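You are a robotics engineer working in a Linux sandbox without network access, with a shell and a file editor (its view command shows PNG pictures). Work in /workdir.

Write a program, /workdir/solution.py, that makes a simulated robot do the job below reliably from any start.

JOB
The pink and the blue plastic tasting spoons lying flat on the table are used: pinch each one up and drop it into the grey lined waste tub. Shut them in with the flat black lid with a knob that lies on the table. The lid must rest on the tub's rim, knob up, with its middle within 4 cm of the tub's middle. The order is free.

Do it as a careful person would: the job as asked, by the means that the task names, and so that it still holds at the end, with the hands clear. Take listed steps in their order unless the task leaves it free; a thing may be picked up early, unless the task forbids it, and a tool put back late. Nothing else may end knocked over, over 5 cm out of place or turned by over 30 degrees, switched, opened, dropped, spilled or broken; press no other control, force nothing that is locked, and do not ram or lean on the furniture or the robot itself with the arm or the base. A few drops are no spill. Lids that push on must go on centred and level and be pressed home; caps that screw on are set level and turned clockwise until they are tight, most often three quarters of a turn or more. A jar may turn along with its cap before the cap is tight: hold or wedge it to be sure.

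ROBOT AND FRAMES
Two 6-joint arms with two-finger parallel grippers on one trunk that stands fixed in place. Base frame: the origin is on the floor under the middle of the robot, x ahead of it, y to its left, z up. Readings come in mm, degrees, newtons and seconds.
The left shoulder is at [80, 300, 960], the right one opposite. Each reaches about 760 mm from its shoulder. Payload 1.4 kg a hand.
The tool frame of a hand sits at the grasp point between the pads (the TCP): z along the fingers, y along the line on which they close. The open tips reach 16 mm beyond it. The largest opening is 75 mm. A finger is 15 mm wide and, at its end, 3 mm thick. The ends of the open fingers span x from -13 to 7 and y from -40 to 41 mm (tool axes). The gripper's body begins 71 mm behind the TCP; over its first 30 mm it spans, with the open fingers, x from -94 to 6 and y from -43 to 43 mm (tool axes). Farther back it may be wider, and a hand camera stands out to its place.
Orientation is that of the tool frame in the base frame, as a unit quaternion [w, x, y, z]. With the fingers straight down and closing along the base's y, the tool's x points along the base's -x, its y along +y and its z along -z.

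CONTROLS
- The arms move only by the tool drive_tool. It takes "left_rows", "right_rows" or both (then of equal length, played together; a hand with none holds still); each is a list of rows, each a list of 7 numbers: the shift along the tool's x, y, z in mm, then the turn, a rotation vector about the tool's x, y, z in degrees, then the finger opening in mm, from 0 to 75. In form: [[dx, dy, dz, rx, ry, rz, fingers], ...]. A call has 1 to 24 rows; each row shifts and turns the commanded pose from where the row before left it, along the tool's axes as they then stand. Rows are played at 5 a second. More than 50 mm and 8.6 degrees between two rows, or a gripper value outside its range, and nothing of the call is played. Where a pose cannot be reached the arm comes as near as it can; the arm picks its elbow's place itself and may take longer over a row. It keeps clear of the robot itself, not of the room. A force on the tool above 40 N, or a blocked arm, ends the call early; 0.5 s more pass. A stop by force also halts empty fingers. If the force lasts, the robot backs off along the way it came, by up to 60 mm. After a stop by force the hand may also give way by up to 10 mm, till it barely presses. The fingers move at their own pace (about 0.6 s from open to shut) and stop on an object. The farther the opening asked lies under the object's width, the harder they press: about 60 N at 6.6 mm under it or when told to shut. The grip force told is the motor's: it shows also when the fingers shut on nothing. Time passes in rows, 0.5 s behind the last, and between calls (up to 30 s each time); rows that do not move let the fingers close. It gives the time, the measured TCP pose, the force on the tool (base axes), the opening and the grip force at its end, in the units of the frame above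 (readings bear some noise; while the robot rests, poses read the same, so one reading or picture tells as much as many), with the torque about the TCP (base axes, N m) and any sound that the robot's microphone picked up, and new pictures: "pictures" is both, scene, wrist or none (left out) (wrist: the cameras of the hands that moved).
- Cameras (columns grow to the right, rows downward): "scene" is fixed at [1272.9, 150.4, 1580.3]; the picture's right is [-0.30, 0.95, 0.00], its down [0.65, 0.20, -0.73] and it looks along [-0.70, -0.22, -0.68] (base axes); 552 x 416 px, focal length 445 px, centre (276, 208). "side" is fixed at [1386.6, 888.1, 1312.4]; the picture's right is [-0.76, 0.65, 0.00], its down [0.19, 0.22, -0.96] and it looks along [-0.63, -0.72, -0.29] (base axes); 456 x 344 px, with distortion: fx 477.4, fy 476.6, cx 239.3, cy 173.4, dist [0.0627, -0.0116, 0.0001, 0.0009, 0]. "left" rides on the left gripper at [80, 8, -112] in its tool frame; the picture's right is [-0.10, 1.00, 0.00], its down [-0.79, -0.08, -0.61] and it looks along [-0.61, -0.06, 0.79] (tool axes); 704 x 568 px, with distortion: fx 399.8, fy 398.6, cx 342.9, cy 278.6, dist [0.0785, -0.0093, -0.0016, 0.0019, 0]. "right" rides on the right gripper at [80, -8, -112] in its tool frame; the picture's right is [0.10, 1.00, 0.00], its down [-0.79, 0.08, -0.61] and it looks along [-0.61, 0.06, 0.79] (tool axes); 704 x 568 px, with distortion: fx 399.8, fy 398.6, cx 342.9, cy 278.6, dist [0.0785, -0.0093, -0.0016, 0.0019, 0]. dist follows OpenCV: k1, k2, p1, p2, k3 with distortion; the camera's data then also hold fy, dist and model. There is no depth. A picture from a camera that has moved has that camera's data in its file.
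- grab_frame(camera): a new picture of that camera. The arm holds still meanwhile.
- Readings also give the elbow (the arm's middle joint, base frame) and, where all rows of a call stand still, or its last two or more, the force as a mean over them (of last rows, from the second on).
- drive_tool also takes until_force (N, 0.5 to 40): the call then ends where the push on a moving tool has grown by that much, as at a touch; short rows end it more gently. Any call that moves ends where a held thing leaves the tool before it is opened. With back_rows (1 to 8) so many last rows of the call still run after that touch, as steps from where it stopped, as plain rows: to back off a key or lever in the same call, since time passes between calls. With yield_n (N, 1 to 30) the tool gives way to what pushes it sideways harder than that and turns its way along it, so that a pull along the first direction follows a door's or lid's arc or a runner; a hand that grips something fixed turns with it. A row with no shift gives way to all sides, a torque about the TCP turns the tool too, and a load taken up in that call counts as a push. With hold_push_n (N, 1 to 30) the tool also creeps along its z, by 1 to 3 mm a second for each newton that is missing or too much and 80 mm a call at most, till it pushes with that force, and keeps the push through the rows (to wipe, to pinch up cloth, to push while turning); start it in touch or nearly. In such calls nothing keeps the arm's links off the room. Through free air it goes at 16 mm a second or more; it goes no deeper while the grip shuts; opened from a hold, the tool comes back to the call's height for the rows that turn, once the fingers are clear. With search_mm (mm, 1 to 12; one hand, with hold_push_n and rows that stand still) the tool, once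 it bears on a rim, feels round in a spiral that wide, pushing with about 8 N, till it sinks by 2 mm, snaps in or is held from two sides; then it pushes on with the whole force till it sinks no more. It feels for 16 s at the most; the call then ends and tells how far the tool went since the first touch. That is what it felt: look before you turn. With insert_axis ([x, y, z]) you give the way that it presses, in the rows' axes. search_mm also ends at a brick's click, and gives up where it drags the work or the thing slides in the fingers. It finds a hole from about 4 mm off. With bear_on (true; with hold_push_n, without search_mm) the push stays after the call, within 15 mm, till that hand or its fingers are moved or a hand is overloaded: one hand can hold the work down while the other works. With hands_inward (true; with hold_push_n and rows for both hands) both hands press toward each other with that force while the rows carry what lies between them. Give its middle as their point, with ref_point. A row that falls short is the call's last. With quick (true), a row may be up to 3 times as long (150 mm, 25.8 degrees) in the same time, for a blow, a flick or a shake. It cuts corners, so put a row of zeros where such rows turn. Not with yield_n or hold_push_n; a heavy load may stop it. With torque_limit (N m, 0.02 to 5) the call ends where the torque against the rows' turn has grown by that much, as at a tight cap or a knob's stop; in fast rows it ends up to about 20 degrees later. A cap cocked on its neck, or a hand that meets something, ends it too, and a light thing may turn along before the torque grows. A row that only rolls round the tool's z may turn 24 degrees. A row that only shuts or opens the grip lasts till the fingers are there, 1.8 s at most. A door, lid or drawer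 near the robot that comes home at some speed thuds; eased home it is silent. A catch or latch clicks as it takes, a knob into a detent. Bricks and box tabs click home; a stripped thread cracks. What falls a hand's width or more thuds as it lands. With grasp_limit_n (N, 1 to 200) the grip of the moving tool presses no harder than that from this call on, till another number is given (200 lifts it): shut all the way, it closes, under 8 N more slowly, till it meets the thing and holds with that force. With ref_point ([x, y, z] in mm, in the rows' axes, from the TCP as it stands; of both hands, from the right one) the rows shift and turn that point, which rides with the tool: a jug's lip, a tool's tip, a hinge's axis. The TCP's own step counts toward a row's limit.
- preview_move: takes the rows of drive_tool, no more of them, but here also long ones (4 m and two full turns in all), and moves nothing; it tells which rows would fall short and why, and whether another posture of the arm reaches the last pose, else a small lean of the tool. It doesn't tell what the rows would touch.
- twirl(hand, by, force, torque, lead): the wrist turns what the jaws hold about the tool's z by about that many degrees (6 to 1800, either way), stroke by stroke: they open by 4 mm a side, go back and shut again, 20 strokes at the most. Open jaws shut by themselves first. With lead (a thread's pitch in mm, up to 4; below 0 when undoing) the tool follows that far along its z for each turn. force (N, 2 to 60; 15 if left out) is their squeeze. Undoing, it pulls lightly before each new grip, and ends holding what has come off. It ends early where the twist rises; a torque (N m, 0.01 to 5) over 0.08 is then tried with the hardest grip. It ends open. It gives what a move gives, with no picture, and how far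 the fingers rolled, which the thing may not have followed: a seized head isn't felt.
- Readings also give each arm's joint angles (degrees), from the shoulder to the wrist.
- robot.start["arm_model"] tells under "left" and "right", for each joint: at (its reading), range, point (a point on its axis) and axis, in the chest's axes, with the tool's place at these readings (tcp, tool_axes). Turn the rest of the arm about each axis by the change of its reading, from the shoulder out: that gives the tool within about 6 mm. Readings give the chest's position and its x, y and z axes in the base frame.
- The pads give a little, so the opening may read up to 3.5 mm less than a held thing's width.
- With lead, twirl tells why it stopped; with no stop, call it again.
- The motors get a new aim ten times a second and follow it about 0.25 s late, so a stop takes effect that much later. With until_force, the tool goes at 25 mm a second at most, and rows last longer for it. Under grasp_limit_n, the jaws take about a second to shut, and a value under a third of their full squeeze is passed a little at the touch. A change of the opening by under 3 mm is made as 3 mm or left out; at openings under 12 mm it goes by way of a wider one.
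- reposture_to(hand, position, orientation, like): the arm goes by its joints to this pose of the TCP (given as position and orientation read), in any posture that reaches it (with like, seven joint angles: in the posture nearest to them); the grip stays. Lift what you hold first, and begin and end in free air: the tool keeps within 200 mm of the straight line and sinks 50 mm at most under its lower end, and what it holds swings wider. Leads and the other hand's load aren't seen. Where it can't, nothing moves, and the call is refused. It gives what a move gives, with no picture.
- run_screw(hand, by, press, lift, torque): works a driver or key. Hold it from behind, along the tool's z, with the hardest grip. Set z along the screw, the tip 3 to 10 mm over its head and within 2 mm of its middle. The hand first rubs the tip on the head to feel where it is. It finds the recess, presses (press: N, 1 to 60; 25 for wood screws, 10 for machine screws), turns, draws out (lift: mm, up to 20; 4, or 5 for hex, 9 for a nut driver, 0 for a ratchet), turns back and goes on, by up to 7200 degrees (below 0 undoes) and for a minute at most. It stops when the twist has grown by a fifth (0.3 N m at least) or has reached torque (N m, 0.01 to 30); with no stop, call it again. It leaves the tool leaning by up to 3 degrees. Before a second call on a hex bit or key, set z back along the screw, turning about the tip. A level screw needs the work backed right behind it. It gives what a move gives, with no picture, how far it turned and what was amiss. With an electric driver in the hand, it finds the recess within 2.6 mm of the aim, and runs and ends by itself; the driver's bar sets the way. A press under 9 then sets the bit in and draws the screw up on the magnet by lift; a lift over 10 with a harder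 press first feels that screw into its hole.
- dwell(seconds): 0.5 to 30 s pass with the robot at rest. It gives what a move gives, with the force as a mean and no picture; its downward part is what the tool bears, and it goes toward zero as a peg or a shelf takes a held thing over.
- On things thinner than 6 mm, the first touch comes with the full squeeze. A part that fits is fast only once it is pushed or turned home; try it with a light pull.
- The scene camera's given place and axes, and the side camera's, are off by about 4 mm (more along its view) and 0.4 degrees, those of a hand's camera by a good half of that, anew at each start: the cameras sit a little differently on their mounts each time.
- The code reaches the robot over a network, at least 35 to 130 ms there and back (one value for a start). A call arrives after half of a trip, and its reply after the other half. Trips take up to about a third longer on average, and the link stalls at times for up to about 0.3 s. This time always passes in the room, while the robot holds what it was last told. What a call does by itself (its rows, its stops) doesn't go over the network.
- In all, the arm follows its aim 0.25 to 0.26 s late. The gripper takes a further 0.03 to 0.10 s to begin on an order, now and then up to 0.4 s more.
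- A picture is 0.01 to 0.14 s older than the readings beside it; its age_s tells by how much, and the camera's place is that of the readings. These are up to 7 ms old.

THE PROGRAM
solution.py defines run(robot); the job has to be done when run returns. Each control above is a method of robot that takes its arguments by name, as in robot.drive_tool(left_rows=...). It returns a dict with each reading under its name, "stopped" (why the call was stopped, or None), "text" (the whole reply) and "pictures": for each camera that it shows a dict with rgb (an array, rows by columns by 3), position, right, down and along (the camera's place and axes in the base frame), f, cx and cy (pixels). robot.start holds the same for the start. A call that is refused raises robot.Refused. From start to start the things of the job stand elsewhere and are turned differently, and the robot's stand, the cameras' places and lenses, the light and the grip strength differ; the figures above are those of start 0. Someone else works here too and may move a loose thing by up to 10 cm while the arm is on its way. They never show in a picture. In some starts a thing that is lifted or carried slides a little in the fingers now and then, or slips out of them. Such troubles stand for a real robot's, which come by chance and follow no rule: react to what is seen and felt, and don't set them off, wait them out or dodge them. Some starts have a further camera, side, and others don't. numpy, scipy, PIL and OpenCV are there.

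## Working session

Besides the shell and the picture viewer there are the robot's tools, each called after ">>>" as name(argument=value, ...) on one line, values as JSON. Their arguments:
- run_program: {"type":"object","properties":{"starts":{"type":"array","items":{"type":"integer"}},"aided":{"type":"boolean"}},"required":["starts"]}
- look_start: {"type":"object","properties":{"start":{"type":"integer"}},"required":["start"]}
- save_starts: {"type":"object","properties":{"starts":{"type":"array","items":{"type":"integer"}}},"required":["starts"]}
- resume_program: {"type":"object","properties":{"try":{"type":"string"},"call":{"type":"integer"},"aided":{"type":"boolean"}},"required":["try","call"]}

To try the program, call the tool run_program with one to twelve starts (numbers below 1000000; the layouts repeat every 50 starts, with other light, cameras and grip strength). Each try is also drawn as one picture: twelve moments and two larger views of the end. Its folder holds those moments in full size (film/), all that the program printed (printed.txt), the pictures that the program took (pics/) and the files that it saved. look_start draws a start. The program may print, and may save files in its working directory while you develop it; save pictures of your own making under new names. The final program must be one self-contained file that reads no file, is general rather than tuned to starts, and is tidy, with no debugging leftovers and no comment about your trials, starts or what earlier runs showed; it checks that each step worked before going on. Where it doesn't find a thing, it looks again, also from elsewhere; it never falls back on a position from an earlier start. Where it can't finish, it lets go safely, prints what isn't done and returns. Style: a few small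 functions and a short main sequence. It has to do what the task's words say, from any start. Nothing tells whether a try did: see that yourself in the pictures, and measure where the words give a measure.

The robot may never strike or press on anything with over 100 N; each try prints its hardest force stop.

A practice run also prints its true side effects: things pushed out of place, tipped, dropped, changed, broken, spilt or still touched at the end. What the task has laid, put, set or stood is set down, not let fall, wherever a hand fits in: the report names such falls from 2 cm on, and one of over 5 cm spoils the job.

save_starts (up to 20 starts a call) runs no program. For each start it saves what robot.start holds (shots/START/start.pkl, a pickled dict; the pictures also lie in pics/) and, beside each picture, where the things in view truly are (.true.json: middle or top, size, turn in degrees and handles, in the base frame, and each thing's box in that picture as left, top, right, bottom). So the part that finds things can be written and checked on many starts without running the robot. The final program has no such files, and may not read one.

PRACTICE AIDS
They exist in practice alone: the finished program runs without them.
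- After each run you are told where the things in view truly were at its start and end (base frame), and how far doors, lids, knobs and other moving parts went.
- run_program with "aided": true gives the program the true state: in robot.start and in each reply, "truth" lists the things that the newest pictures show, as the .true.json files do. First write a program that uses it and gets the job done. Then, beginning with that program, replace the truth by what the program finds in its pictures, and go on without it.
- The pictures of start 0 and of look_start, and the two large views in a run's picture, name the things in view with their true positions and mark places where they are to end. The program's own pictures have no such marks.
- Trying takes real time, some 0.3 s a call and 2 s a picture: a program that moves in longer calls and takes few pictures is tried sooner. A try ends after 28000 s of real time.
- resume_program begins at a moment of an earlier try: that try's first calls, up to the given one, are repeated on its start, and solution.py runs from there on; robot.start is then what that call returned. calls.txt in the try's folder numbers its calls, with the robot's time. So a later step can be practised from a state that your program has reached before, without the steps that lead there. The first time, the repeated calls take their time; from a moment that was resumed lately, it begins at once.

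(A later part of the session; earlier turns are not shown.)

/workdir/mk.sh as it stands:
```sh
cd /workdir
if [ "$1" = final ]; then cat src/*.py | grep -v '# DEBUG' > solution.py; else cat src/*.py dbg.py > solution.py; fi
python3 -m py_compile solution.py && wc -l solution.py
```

```bash
cd /workdir && cat src/4_plan.py
```

```text
# ---------------------------------------------------------------- planning

TOO_COSTLY = 30

# Where the hand stops to look on its way down: (so many times BACK, so many mm up).
SPOON_STOPS = [(2, 0), (1, 0)]
LID_STOPS = [(1, 55), (1, 20)]


def lack(value, wanted):
    return np.maximum(0, 1 - value / wanted) ** 2


def cheapest(costs, *options):
    best = np.argmin(costs)
    return (costs[best], *(option[best] for option in options))


def best_arm(arms, plan, *details):
    """The arm with the cheapest plan, followed by that plan."""
    return min(((arm, *plan(arm, *details)) for arm in arms), key=lambda choice: choice[1])


def obstacles(tub, *others):
    wall = np.linspace(ring(110, 65, 0, 4.6, 64), ring(130, 84, RIM + 6, 4.6, 64), 10).reshape(-1, 3)
    return cKDTree(np.vstack([placed(wall, tub), SHOULDER_PLATE, *others]))


def clearance(poses, things, balls=HAND_BALLS):
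    centres = placed(balls[:, :3] * [-1, 1, -1], poses)
    return (things.query(centres, distance_upper_bound=100)[0] - balls[:, 3]).min(1)


def approach_cost(arm, poses, things, stops):
    """What it costs to bring the hand down to these poses by way of the stops."""
    slack = arm.slack(poses)
    costs = np.where(slack > 0, 5 * lack(slack, 22), np.inf)
    if slack.max() > 0:
        poses = poses[slack > 0]
        way = [poses] + [shifted(poses, back * BACK, up) for back, up in stops]
        way += [shifted(way[1], up=up) for up in (40, 80)]
        costs[slack > 0] += 18 * lack(np.min([clearance(arm.within_reach(stop), things) for stop in way], 0), 35)
    return costs


def plan_pinch(arm, spoon, things, missed, like=None):
    """A grip on the handle, unlike those that missed. The tips ride over it if they bank, or if they lean and are askew."""
    along, flip, skew, bank, lean = grid(
        range(-42, 7, 16), [0, 180], range(-42, 43, 7), range(-12, 13, 3), range(-24, 49, 4)).T
    grips = shifted(np.c_[along, 0 * along, 0 * along, flip + skew, bank, lean], -TIP)
    costs = ((along + 8) / 30) ** 2 + (skew / 25) ** 2 + (bank / 7) ** 2 + ((lean - 4) / 35) ** 2
    costs += (bank / 6.5) ** 4 + (skew / 20) ** 4 * (abs(lean) + 3) / 8
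    costs += 8 * lack(shifted(grips, HAND_BALLS[0, :3])[:, 2] - HAND_BALLS[0, 3], 35)
    costs += sum(4 * lack(np.linalg.norm((grips - grip) * [0.5, 0, 0, 1, 3, 0.5], axis=1), 40) for grip in missed)
    if like is not None:
        costs += (abs(grips - like).max(1) / 8) ** 2
    poses = gripping(spoon, grips)
    fair = np.argsort(costs + 99 * (arm.slack(poses) < 0))[:3000]
    return cheapest(costs[fair] + approach_cost(arm, poses[fair], things, SPOON_STOPS), grips[fair])


def plan_drop(arm, tub, grip):
    """A pose that holds the spoon in the tub's mouth."""
    spoon = own(grid([-48, 0, 48], [0], [3]), grip) * [-1, 1, -1]
    x, y, z, yaw, lean = grid(range(-50, 51, 25), [-15, 0, 15], range(85, 146, 15), range(-150, 151, 10), range(0, 61, 6)).T
    poses = shifted(np.c_[placed(np.c_[x, y, z], tub), yaw, 0 * yaw, lean], -spoon.mean(0))
    things, slack = obstacles(tub), np.minimum(arm.slack(poses), arm.slack(shifted(poses, up=160 - z)))
    costs = z / 60 + (lean / 50) ** 2 + 4 * lack(slack, 15) + 20 * lack(clearance(poses, things), 45)
    costs += 15 * lack(clearance(shifted(poses, up=RIM - 20 - z), things, np.c_[spoon, [5, 5, 12]]), 70)
    return cheapest(np.where(slack > 0, costs, np.inf), poses)


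def plan_carry(arm, lid, tub):
    """A grip on the knob and the lid's place on the tub: as square as this arm can set it."""
    yaw, lean = grid([90, -90, 0, 180], range(0, 53, 4)).T
    grips = shifted(np.c_[np.tile(KNOB_MIDDLE, (len(yaw), 1)), yaw, 0 * yaw, lean], (0, 0, -6))
    costs = approach_cost(arm, gripping(lid, grips), obstacles(tub), LID_STOPS) + (lean / 40) ** 4 + 3 * (yaw % 180 == 0)
    ends = grid([tub[0]], [tub[1]], [TABLE + RIM], tub[3] + np.arange(0, 360, 5), [lid[4]], [lid[5]])
    g, e = grid(range(len(grips)), range(len(ends))).astype(int).T
    costs, grips, ends = costs[g], grips[g], ends[e]
    puts = gripping(ends, grips)
    reached, above = arm.within_reach(puts), arm.within_reach(shifted(puts, up=50), 8)
    short = np.where(arm.slack(reached) > 0, apart(reached, puts), np.inf)
    costs += askew(ends, tub) / 8 + 4 * (askew(ends, tub) > 6) + 2 * lack(arm.slack(reached), 15)
    costs += short / 8 + apart(above, puts) / 15
    costs += abs(puts[:, 3] - gripping(lid, grips)[:, 3]) / 180
    return cheapest(np.where(short < 55, costs, np.inf), grips, ends)


def plan_lift(arm, pose, lid, tub):
    """A sideways shift with which the lid rises clear of the tub."""
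    shifts = grid(range(-45, 46, 15), range(-45, 46, 15), *[[0]] * 4)
    way = [lid + arm.within_reach(shifted(pose + shifts, up=up)) - pose for up in (25, 80, 140)]
    return cheapest(10 * lack(np.min([gap(lids, tub) for lids in way], 0), 55) + apart(shifts, 0 * lid) / 100, shifts)[1]


def plan_drag(arm, lid, tub, edge):
    """Where to press on the lid, and how far to slide it, so that its knob comes within reach."""
    x, y, lean = grid(range(-80, 81, 10), range(-125, 126, 10), range(8, 49, 8)).T
    tips = placed(np.c_[x, y, 0 * x + SLAB[:, 2].max()], lid)
    bearing = np.degrees(np.arctan2(*(tips - arm.base).T[1::-1]))
    grips = shifted(np.c_[own(tips, lid), bearing - lid[3], 0 * x, lean], -TIP)
    presses, things = gripping(lid, grips), obstacles(tub)
    by_knob = (abs(np.c_[x, y] - KNOB_MIDDLE[:2]) < [45, 60]).all(1) | (apart(tips, arm.base) > apart(lid, arm.base) - 40)
    base = np.where(by_knob, np.inf, approach_cost(arm, presses, things, LID_STOPS) + (lean / 35) ** 2 + (np.hypot(x, y) / 90) ** 2)
    plans = [(np.inf, None, None)]
    for shift in grid(range(-120, 1, 20), range(-80, 81, 20), *[[0]] * 4):
        gaps = gap(np.linspace(lid, lid + shift, 5), tub)
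        if apart(shift, 0 * shift) > 25 and gaps.min() >= min(30, gaps[0]) and own((lid + shift)[:3], edge)[0, 0] > 60:
            costs = base + 20 * lack(own(tips + shift[:3], edge)[:, 0], 50) + 30 * lack(clearance(presses + shift, things), 40)
            cost, press = cheapest(costs, grips)
            plans.append((cost + apart(shift, 0 * shift) / 60 + plan_carry(arm, lid + shift, tub)[0], press, shift))
    return min(plans, key=lambda plan: plan[0])
```

```bash
cd /workdir && cat src/5_steps.py
```

```text
# ---------------------------------------------------------------- steps

class Job:
    """The arms, and what is known of the things on the table."""

    def __init__(self, robot):
        self.robot, self.arms = robot, [Arm(robot, name) for name in SIDES]
        self.tub, self.backdrop, self.cups, self.delivered = None, None, [], []
        self.tried = {colour: [] for colour in COLOURS}

    def park(self):
        for arm in self.arms:
            arm.park()

    def views(self):
        """Pictures from the fixed cameras, then from the hands as they pass over the table."""
        for camera in ("scene", "side"):
            if camera in self.robot.start["pictures"]:
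                yield View(self.robot, camera)
        for arm in self.arms:
            for bearing, reach, lean in ((-45, 250, -10), (-32, 450, 5), (5, 250, -10), (5, 430, 5)):
                arm.swing_to(bearing, reach, 980, lean)
                yield look(arm, arm.name)
            arm.park()

    def find(self, finder, *details):
        """What the finder makes of the first view in which it finds anything."""
        found = next((f for f in (finder(view, *details) for view in self.views()) if f is not None), None)
        self.park()
        return found

    def survey(self):
        """Clear the view, and see where the tub stands now."""
        self.park()
        first, self.tub = self.tub is None, self.find(find_tub, self.tub)
        check(self.tub is not None, "the tub is not to be seen")
        if first:
            self.cups = self.find(find_cups, self.tub) or []

    def persist(self, locate, act, *details, tries=8):
        """Look and act by turns; true once the look finds nothing left to do."""
        for tries_left in range(tries, -1, -1):
            try:
                self.survey()
                place = locate(self, *details)
                if place is None:
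                    return True
                if tries_left:
                    act(self, place, *details)
            except (Trouble, self.robot.Refused) as trouble:
                print("Trouble:", trouble)
        return False

    def stand_clear(self):
        for arm in self.arms:
            for step in (arm.park, arm.let_go, arm.park):
                with suppress(Trouble, self.robot.Refused):
                    step()


def home_in(arm, colour, spoon, grip, things, missed):
    """Bring the open hand down toward the spoon; gives its place as that hand has it, and the grip to suit."""
    arm.opening, seen = 45, spoon
    arm.go_over(shifted(gripping(spoon, grip), 2 * BACK))
    for back, up in SPOON_STOPS:
        arm.move(shifted(gripping(seen, grip), back * BACK, up), near=5)
        seen = find_spoon(look(arm, arm.name), colour, spoon)
        check(seen is not None, f"the {colour} spoon is not where it was seen")
        if apart(seen, spoon) > SAME_PLACE:
            break
        cost, grip = plan_pinch(arm, seen, cKDTree(things.data + (seen - spoon)[:3]), missed, grip)
        check(cost < TOO_COSTLY, f"the {colour} spoon is out of reach")
    return seen, grip


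def pinch(arm, colour, spoon, grip):
    """With the tips kept lightly on the table, nudge the handle into line and then shut on it."""
    arm.opening = 30 + abs(wrap(grip[3], 180)) / 2
    arm.move(shifted(gripping(spoon, grip), up=16), 10, near=3)
    arm.touch_down(12)
    look(arm, arm.name)  # DEBUG
    for arm.opening in (24, 19, 15, 7, 15):
        arm.head_for(shifted(arm.pose, up=np.clip(arm.push - 5, -2.5, 3)))
    arm.grip(0, colour + " spoon")
    print("Pinch", colour, arm.name, shifted(grip, TIP)[[0, 3, 4, 5]], arm.width)  # DEBUG
    arm.back_off()


def drop(job, arm, grip):
    """Lower the spoon into the tub's mouth and let go."""
    planned_for = None
    while job.tub is not planned_for:
        cost, pose = plan_drop(arm, job.tub, grip)
        check(cost < TOO_COSTLY, "the tub is out of reach")
        arm.go_over(pose)
        planned_for, job.tub = job.tub, find_tub(look(arm, "scene"), job.tub)
    arm.move(pose, 20)
    arm.grip(40)
    arm.rise()


def stray_spoon(job, colour):
    """Where the spoon lies, or None if it is in the tub."""
    spoon = job.find(lambda view: job.tub if shows_in_tub(view, colour, job.tub) else find_spoon(view, colour))
    check(spoon is not None or colour in job.delivered, f"the {colour} spoon is not to be seen")
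    return None if spoon is job.tub else spoon


def bin_spoon(job, spoon, colour):
    """Pinch the spoon up and drop it in; where the hand finds it elsewhere, plan anew from that."""
    for _ in range(3):
        cups = [placed(CUP, cup) for cup in job.cups if apart(placed(MIDLINE, spoon), cup).min() > 30]
        things = obstacles(job.tub, *cups)
        arm, cost, grip = best_arm(job.arms, plan_pinch, spoon, things, job.tried[colour])
        check(cost < TOO_COSTLY, f"the {colour} spoon is out of reach")
        planned_for, (spoon, grip) = spoon, home_in(arm, colour, spoon, grip, things, job.tried[colour])
        if apart(spoon, planned_for) <= SAME_PLACE:
            job.tried[colour].append(grip)
            pinch(arm, colour, spoon, grip)
            drop(job, arm, grip)
            job.delivered.append(colour)
            return
        print("Elsewhere", (spoon - planned_for)[:4])  # DEBUG
        arm.park()


def close_in(job, arm, lid, grip):
    """Bring the open hand to just above a grip on the lid; gives the lid's place as that hand has it."""
    arm.opening, seen = 75, lid
    arm.go_over(shifted(gripping(lid, grip), BACK))
    for back, up in LID_STOPS:
        arm.move(shifted(gripping(seen, grip), back * BACK, up), near=5)
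        check(lid_stays(look(arm, "scene").changes(job.backdrop), lid), "the lid has been moved")
        seen = sight_lid(look(arm, arm.name), lid)
        print("sight", seen)  # DEBUG
    return seen


def drag(job, arm, lid, press, shift):
    """Slide the lid along under the fingertips, keeping a light push on it."""
    press = gripping(close_in(job, arm, lid, press), press)
    arm.opening = 0
    arm.move(shifted(press, up=16), 10, near=4)
    arm.touch_down(12)
    aim, count = shifted(arm.pose, up=-8), np.linalg.norm(shift) / 7
    for step in range(int(count) + 4):
        error = press + shift * min(step / count, 1.1) - arm.pose
        error[2] = np.clip(2 * (arm.push - 6), -8, 8)
        start, aim = aim, arm.within_reach(aim + error.clip(-12, 12))
        arm.head_for(aim, 8, start)
    arm.head_for(shifted(arm.pose, up=5), 10, aim)


def lift(job, arm, lid, grip):
    """Grip the knob and raise the lid above the tub's rim; gives where that hand found the lid."""
    outline = close_in(job, arm, lid, grip)
    seen, fit = sight_knob(look(arm, arm.name), outline)
    print("knob", seen, round(fit, 2))  # DEBUG
    check(fit > 0.42 and apart(seen, outline) < 28, "the knob is not where it was seen")
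    seen[2] = (seen[2] + lid[2]) / 2
    pick = gripping(seen, grip)
    arm.move(shifted(pick, BACK, 5), 10, near=2.5)
    arm.move(pick, 8, near=4)
    look(arm, arm.name)  # DEBUG
    arm.grip(0, "lid")
    print("Knob", arm.name, arm.width, (arm.pose - pick)[:3], round(fit, 2))  # DEBUG
    check(min(abs(arm.width - KNOB_WIDTHS)) < 3, "the fingers are not square on the knob")
    arm.lift_off()
    if lid[2] < TABLE + RIM:
        pick = pick + plan_lift(arm, pick, lid, job.tub)
        arm.move(shifted(pick, up=25), 8)
    arm.move(shifted(pick, up=CARRY_LEVEL - lid[2]), 20, near=12)
    return seen


def set_on(job, arm, put, end):
    """Centre the lid over the tub as the scene camera has them, and set it down."""
    arm.move(shifted(put, up=CARRY_LEVEL - end[2]), 20)
    view, expected = look(arm, "scene"), end + (arm.pose - put) * [1, 1, 1, 1, 0, 0]
    held, _ = fit_lid(view.changes(job.backdrop), around(expected, 20), lambda lids: apart(lids, expected) < 25)
    view.ignore(placed(SLAB, held))
    job.tub = find_tub(view, job.tub)
    print("held", wrap(expected - held, 180))  # DEBUG
    put = put + (job.tub - end) * LEVEL + wrap(expected - held, 180) / 2
    check(apart(arm.within_reach(put), put) < 55, "the tub is out of reach")
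    arm.move(shifted(put, up=35), 15, near=6)
    arm.move(shifted(put, up=15), 8, near=6)
    arm.touch_down(12)
    arm.grip(75)


def stray_lid(job):
    """Where the lid lies, or None if it lies square on the tub."""
    lid = job.find(lambda view: find_lid(view.changes(job.backdrop), job.tub))
    check(lid is not None, "the lid is not to be seen")
    if job.backdrop is None:
        job.backdrop = View(job.robot, "scene")
        job.backdrop.ignore(placed(SLAB * 1.1, lid))
    off, skew = (22, 9) if job.delivered.count("lid") < 3 else (33, 20)
    return None if lid[2] == TABLE + RIM and apart(lid, job.tub) < off and askew(lid, job.tub) < skew else lid


def cover(job, lid):
    """Carry the lid onto the tub, or first draw it nearer where its knob is hard to reach."""
    arm, cost, grip, end = best_arm(job.arms, plan_carry, lid, job.tub)
    if lid[2] == TABLE and cost > 5:
        nearest = min(job.arms, key=lambda arm: apart(arm.base, lid))
        edge = find_table_edge(View(job.robot, "scene"), lid, job.tub)
        drag_cost, press, shift = plan_drag(nearest, lid, job.tub, edge)
        if drag_cost < min(cost, TOO_COSTLY):
            print("Drag", np.round([cost, drag_cost]), press, shift[:2])  # DEBUG
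            return drag(job, nearest, lid, press, shift)
    check(cost < TOO_COSTLY, "the lid is out of reach")
    print("Carry", arm.name, round(cost), grip[3:], round(askew(end, job.tub)))  # DEBUG
    seen = lift(job, arm, lid, grip)
    set_on(job, arm, gripping(end + seen - lid, grip), end)
    job.delivered.append("lid")


def run(robot):
    job = Job(robot)
    left_out = [colour for colour in COLOURS if not job.persist(stray_spoon, bin_spoon, colour)]
    covered = not left_out and job.persist(stray_lid, cover)
    job.stand_clear()
    for colour in left_out:
        print(f"Not done: the {colour} spoon is not in the tub.")
    print("Done: both spoons are in the tub and the lid is on it." if covered else "Not done: the tub is not shut.")
```

```bash
cd /workdir && cat ctx.sh; cat dbg.py; ls runs | tail -12; for r in runs/020_*; do echo $r; grep -B1 '# Pinch' $r/trace.txt | cut -c1-200; done
```

```text
# usage: ctx.sh run pattern nth before after
n=$(grep -n "$2" runs/$1/trace.txt | sed -n "$3p" | cut -d: -f1); sed -n "$((n-$4)),$((n+$5))p" runs/$1/trace.txt | tr -s ' ' | cut -c1-${6:-150}


# ---- development wrapper
import pickle, traceback
np.set_printoptions(precision=1, suppress=True, linewidth=200)
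_run = run
class _Rec:
    def __init__(s, robot):
        s.r, s.start, s.Refused, s.log = robot, robot.start, robot.Refused, [('start', {}, robot.start)]
        s.f = open('trace.txt', 'w'); s.seen = set()
    def __getattr__(s, n):
        def f(**k):
            r = getattr(s.r, n)(**k); s.log.append((n, k, r))
            line = f"{len(s.log)-1} {n} {k.get('camera','')}"
            for h in ('left', 'right'):
                if h + '_rows' in k and n == 'drive_tool':
                    a = Arm(s, h); a.reply = r
                    ex = [l for l in r['text'].split('\n') if not l.startswith(('left_', 'right_', 'chest', 'time', 'stops so far', 'left joints', 'right joints'))]
                    line = f"{len(s.log)-1} t={r['time']:.0f} {h[0]} n={len(k[h+'_rows'])} {a.pose} w={a.width} g={r[h+'_grasp_force']:.0f} F={r[h+'_ft_force']} {ex or ''}"
            if k.get('camera') == 'scene' and r.get('truth'):
                for t in r['truth']:
                    key = (t['name'], *t['centre'], t.get('yaw'), t.get('tilt'))
                    if key not in s.seen and any(w in t['name'] for w in ('spoon', 'lid', 'tub')):
                        s.seen.add(key); line += f" TRUE {t['name'][-5:]} {t['centre']} {t.get('yaw')} {t.get('tilt')};"
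            s.f.write(line + '\n'); s.f.flush()
            return r
        return f
def run(robot):
    global print
    rec = _Rec(robot)
    import builtins
    def print(*a):
        builtins.print('  #', *a, file=rec.f)
        if isinstance(a[0], str) and a[0][:1].isupper(): builtins.print(*a)
    try: _run(rec)
    except Exception: print('EXC', traceback.format_exc()[-600:])
    builtins.print('calls', len(rec.log))
    pickle.dump(rec.log, open('log.pkl', 'wb')); rec.f.close()
019_start61
019_start62
019_start64
019_start67
019_start75
019_start78
020_start1
020_start16
020_start27
020_start55
020_start6
020_start8
runs/020_start1
30 t=43 l n=3 [399.8 205.2 768.   70.9   0.1  -8.2] w=6.9 g=57 F=[-1.3, 1.2, 4.1] 
  # Pinch pink left [-10. 180.   0.  -4.] 6.9
--
59 t=89 l n=3 [446.2 172.9 770.1  51.6  -3.1 -18.1] w=7.8 g=57 F=[0.4, 1.2, 5.7] 
  # Pinch pink left [-26. 173.  -3. -12.] 7.8
--
93 t=143 l n=3 [526.8 320.1 764.1 -51.5  -0.7   4. ] w=6.3 g=58 F=[0.8, -1.1, 5.3] 
  # Pinch blue left [-10.   0.   0.   4.] 6.3
--
122 t=189 l n=3 [463.  188.5 765.1 -19.3  -2.6  -0.7] w=5.4 g=58 F=[1.9, -0.4, 6.0] 
  # Pinch blue left [ 6. 14. -3.  0.] 5.4
runs/020_start16
30 t=46 l n=3 [299.8 236.  765.4 -84.3  -1.4   1.3] w=6.5 g=54 F=[-0.1, 0.3, -0.5] 
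  # Pinch pink left [-10. 180.   0.   4.] 6.5
--
64 t=98 l n=3 [419.4 326.7 764.3 104.8   1.2   2.1] w=6.5 g=54 F=[-3.1, 0.1, 6.1] 
  # Pinch blue left [-10.   0.   0.   4.] 6.5
runs/020_start27
46 t=78 l n=3 [309.8  68.5 766.1 -60.3  -2.4   1.5] w=6.4 g=51 F=[-1.6, -0.2, 4.8] 
  # Pinch pink left [-10.   0.   0.   4.] 6.4
--
88 t=150 l n=3 [389.4 167.2 764.8 -38.1  -2.    2.7] w=7.0 g=51 F=[-2.6, 0.2, 5.8] 
  # Pinch blue left [-10. 180.   0.   4.] 7.0
runs/020_start55
34 t=57 l n=3 [391.5 149.8 767.4 -32.3  -0.8  37.2] w=5.6 g=53 F=[-2.8, 1.9, 5.3] 
  # Pinch pink left [  6. 180.   0.  36.] 5.6
--
67 t=108 l n=3 [502.5 227.7 767.9  75.8  -0.7 -10.9] w=6.6 g=53 F=[-1.2, 0.9, 4.9] 
  # Pinch blue left [-10.   0.   0.  -8.] 6.6
runs/020_start6
31 t=48 r n=3 [280.5   1.2 770.1 109.8   0.3 -11. ] w=6.6 g=53 F=[-2.6, -2.6, 5.1] 
  # Pinch pink right [-10. 180.   0.  -8.] 6.6
--
66 t=107 l n=3 [399.  265.5 765.1 -39.7  -0.1   2.1] w=7.8 g=53 F=[-1.2, -0.3, 5.5] 
  # Pinch blue left [-42.  -7.   0.   0.] 7.8
runs/020_start8
39 t=62 l n=3 [198.3 229.1 763.1 -53.2  -2.  -22.8] w=5.0 g=55 F=[-0.4, 1.1, 5.2] 
  # Pinch pink left [  6.   7.  -3. -24.] 5.0
--
75 t=122 l n=3 [341.9 111.4 770.6  13.9  -2.8  15.4] w=6.5 g=55 F=[0.9, -1.0, 5.8] 
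  # Pinch pink left [-10.  -7.   0.  16.] 6.5
--
115 t=181 l n=3 [390.9 349.  766.2   5.7   0.8   6.1] w=6.5 g=56 F=[-1.2, -0.5, 1.2] 
  # Pinch blue left [-10.   0.   0.   4.] 6.5
--
146 t=234 l n=3 [466.6 189.  765.6  34.7  -2.6   1.8] w=5.5 g=55 F=[-1.4, 1.7, 5.4] 
  # Pinch blue left [ 6. 14. -3.  0.] 5.5
```

```bash
cd /workdir && grep -n '^#\|TRUE' runs/020_start16/trace.txt | cut -c1-220 | tail -70
```

```text
10:10 grab_frame scene TRUE spoon [310.0, 239.0, 752.0] 94.0 0; TRUE e tub [562.0, -17.0, 810.0] 45.0 0; TRUE spoon [425.0, 338.0, 752.0] 103.0 0; TRUE r lid [694.0, -250.0, 774.0] -75.0 0; TRUE spoon [327.0, 532.0, 752.
42:37 grab_frame scene TRUE spoon [547.0, -36.0, 945.0] -173.0 47;
48:42 grab_frame scene TRUE spoon [601.0, -28.0, 756.0] -164.0 0;
83:71 grab_frame scene TRUE spoon [535.0, -23.0, 964.0] 19.0 47;
89:76 grab_frame scene TRUE spoon [601.0, -30.0, 756.0] -162.0 0; TRUE spoon [544.0, -34.0, 761.0] -18.0 0;
133:105 grab_frame scene TRUE spoon [600.0, -29.0, 756.0] -163.0 0; TRUE e tub [561.0, -16.0, 810.0] 45.0 0; TRUE spoon [543.0, -32.0, 761.0] -18.0 0; TRUE r lid [636.0, -175.0, 823.0] -45.0 33;
152:117 grab_frame scene TRUE e tub [561.0, -15.0, 810.0] 45.0 0; TRUE r lid [647.0, -176.0, 774.0] -47.0 0;
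198:148 grab_frame scene TRUE r lid [554.0, -26.0, 920.0] -45.0 1;
213:160 grab_frame scene TRUE r lid [560.0, -18.0, 884.0] -45.0 3;
```

```bash
cd /workdir && sed -n 115,165p runs/020_start16/trace.txt | tr -s ' ' | cut -c1-200; cat pics.py; cat x3.py
```

```text
90 t=137 r n=4 [ 676.7 -240.1 816.8 18. -0.7 41.7] w=75.1 g=0 F=[9.7, 0.7, -1.2] 
91 t=139 r n=7 [ 700.3 -235.6 804.8 17.8 -1.2 43. ] w=75.1 g=0 F=[-15.3, -0.9, 1.3] 
92 t=140 r n=5 [ 698. -236.1 790.2 17.6 -0.6 41.5] w=75.1 g=0 F=[-9.6, -0.9, 2.1] 
93 grab_frame right
94 t=142 r n=3 [ 698. -235.6 790.4 17.7 -0.6 41.5] w=31.6 g=54 F=[-5.5, -0.6, 0.8] 
 # Knob right 31.6 [ 1.3 -1.3 2.3] 0.86
95 t=143 r n=3 [ 698.3 -235.4 790.7 17.7 -0.6 41.5] w=31.6 g=54 F=[-8.9, -1.0, 0.0] 
96 t=144 r n=3 [ 696.8 -235.3 792.9 17.9 -0.5 40.9] w=31.6 g=54 F=[-6.4, 0.1, -0.3] 
97 t=146 r n=3 [ 695.9 -235.2 794.3 18. -0.5 40.6] w=31.6 g=54 F=[7.4, 1.4, -3.0] 
98 t=147 r n=5 [ 690. -244.8 797.9 17.7 -0. 39.6] w=31.6 g=54 F=[-0.2, 0.1, -4.0] 
99 t=149 r n=5 [ 690.6 -250.9 808.4 17.4 -0. 39.8] w=31.6 g=54 F=[14.9, 0.3, -3.3] 
100 t=151 r n=10 [ 662.2 -252.7 946.2 17.6 -0.6 41.8] w=31.6 g=54 F=[9.8, 1.5, -1.6] 
101 t=154 r n=10 [599.5 -81. 946.2 38.4 -1.4 40.9] w=31.6 g=54 F=[13.9, 5.4, 1.0] 
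102 t=156 r n=5 [602.2 -80.1 953.8 38.5 -1.8 41.9] w=69.7 g=0 F=[1.9, 1.2, -0.8] 
 # Slip at [602.2 -80.1 953.8]
103 t=158 r n=5 [605.6 -79.5 957.8 38.5 -2.1 43. ] w=0.0 g=38 F=[4.6, 1.3, 0.6] 
 # Trouble: the lid is not in the right hand
104 t=163 r n=21 [ 315.2 -559. 959.8 -45.2 1.2 10.7] w=0.0 g=38 F=[1.7, -1.3, 0.1] 
105 grab_frame scene TRUE spoon [600.0, -29.0, 756.0] -163.0 0; TRUE e tub [561.0, -16.0, 810.0] 45.0 0; TRUE spoon [543.0, -32.0, 761.0] -18.0 0; TRUE r lid [636.0, -175.0, 823.0] -45.0 33;
 # tub [555.3 -12.4 750. 45.9 0. 0. ] 0.53 [0.52]
106 grab_frame scene
 # lid [ 604.5 -171. 750. 313.1 0. 0. ] 0.43 [9.1 9.3]
 # lid [449.4 -24.5 859. 224.6 0. 0. ] 0.28 [8.2 8.3]
107 grab_frame scene
 # Drag [18. 2.] [ 10.4 -74.4 34.3 -305. 0. 8. ] [ 0. -40.]
108 t=169 r n=14 [ 474.1 -242.1 964. 7.4 -0.1 9. ] w=75.1 g=0 F=[-6.0, -1.4, -2.1] 
109 t=171 r n=7 [ 552.4 -230. 872.4 7.7 0. 8.1] w=75.1 g=0 F=[-10.2, -2.6, -0.3] 
110 grab_frame scene
 # lid [ 594.1 -177. 750. 314.9 0. 0. ] 0.62 [10.5 8.6]
 # still [43.4]
111 grab_frame right
 # sight [ 618.5 -166.9 739.3 317. 0.9 -1. ]
112 t=174 r n=4 [ 563.3 -232.4 814.9 12.2 1. 6.8] w=75.1 g=0 F=[7.0, 1.2, -0.8] 
113 t=175 r n=3 [ 571.5 -230.1 834. 12.2 1.2 9.2] w=75.1 g=0 F=[-6.4, -0.5, 0.1] 
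114 t=177 r n=3 [ 565.8 -230.9 817.6 12.1 1.7 7.6] w=75.1 g=0 F=[-0.6, -0.6, 0.3] 
115 t=178 r n=3 [ 569. -230.9 829. 12.1 1.5 8.6] w=75.1 g=0 F=[-5.2, -0.4, -0.5] 
116 t=179 r n=3 [ 562.2 -231.9 810.1 12.1 1.7 6.8] w=75.1 g=0 F=[8.0, 1.4, -2.0] 
117 grab_frame scene TRUE e tub [561.0, -15.0, 810.0] 45.0 0; TRUE r lid [647.0, -176.0, 774.0] -47.0 0;
 # lid [ 642.6 -174. 750. 312.5 0. 0. ] 0.7 [11.7 4.1]
 # still [12.4]
 # Trouble: the lid has been moved
118 t=181 r n=3 [ 563.7 -231.8 819.1 12.1 1.5 7.2] w=75.1 g=0 F=[0.8, 0.6, -2.0] 
119 t=183 r n=8 [ 546.4 -234.7 870.2 12.1 1.6 7.7] w=75.1 g=0 F=[7.8, 0.7, -0.5] 
120 t=185 r n=7 [ 466.4 -244.7 963.8 12.1 1.6 7.8] w=75.1 g=0 F=[7.7, 1.3, 2.1] 
121 t=188 r n=14 [ 311.9 -559.6 961.6 -45.5 -0.1 9.9] w=75.1 g=0 F=[3.6, -2.4, 0.9] 
122 grab_frame scene
 # tub [557.8 -13.8 750. 44.2 0. 0. ] 0.62 [0.61]
123 grab_frame scene
 # lid [ 648.4 -168. 750. 312.5 0. 0. ] 0.77 [ 3.7 11.8]
 # lid [636.6 95.5 859. 190. 0. 0. ] 0.24 [9.7 8.6]
 # Carry right 2 [90. 0. 36.] 0
import pickle,sys,cv2,numpy as np,glob
run=sorted(glob.glob(f'/workdir/runs/*{sys.argv[1]}'))[-1];L=pickle.load(open(run+'/log.pkl','rb'))
if len(sys.argv)==2: print(run,[(i,*r['pictures']) for i,(n,k,r) in enumerate(L) if r.get('pictures')]);sys.exit()
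ims=[]
for a in sys.argv[2:]:
    p=list(L[int(a)][2]['pictures'].values())[0];im=cv2.resize(p['rgb'][...,::-1],(480,380),interpolation=cv2.INTER_AREA);cv2.putText(im,a,(5,20),0,.6,(0,255,255),2);ims.append(im)
n=min(3,len(ims)) if len(ims)!=4 else 2
while len(ims)%n: ims.append(ims[0]*0)
cv2.imwrite('/workdir/v/a.png',np.vstack([np.hstack(ims[i:i+n]) for i in range(0,len(ims),n)]))

MODES={(553, 65): ('lid', 0.1), (497, 10): ('lid', 0.5), (485, 76): ('lid', 0.95), (467, 2): ('spoon', 0.5), (492, -16): ('spoon', 0.55), (562, -17): ('lid', 0.62)}
_run0=run
def run(robot):
    robot.start["pictures"].pop("side")
    tub=[t for t in robot.start["truth"] if "tub" in t["name"] and "size" in t][0]
    what,share=MODES[tuple(int(v) for v in tub["centre"][:2])];state=[];old=Arm.drive
    def drive(self,rows):
        rows=np.array(rows)
        if self.holding and what in self.holding and self.holding not in state and self.pose[2]>915 and len(rows)>7:
            state.append(self.holding);old(self,rows[:max(1,round(len(rows)*share))]);self.opening=70;old(self,np.zeros((5,6)));self.opening=0
            print("Slip at",self.pose[:3]);return old(self,np.zeros((5,6)))
        old(self,rows)
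    Arm.drive=drive
    _run0(robot)
```

```bash
cd /workdir && ls runs | wc -l; grep -l 'lid is not in the' runs/*/trace.txt; echo; grep -c 'spoon is not in the' runs/01[4-9]*/trace.txt | grep -v ':0'; echo; ls -d runs/01[4-9]* | wc -l; grep -h 'Trouble' runs/01[6-9]*/trace.txt | sort | uniq -c
```

```text
63
runs/009_start0/trace.txt
runs/009_start10/trace.txt
runs/010_start3/trace.txt
runs/020_start16/trace.txt
runs/020_start27/trace.txt
runs/020_start55/trace.txt
runs/020_start6/trace.txt

runs/014_start4/trace.txt:9
runs/019_start25/trace.txt:1
runs/019_start54/trace.txt:1

33
      1   # Trouble: the blue spoon is not in the left hand
      1   # Trouble: the blue spoon is not where it was seen
      1   # Trouble: the pink spoon is not in the left hand
      4   # Trouble: the pink spoon is not where it was seen
```

```bash
cd /workdir && python3 pics.py 020_start16 105 111 117 123 && sh mk.sh
```

```text
949 solution.py
```

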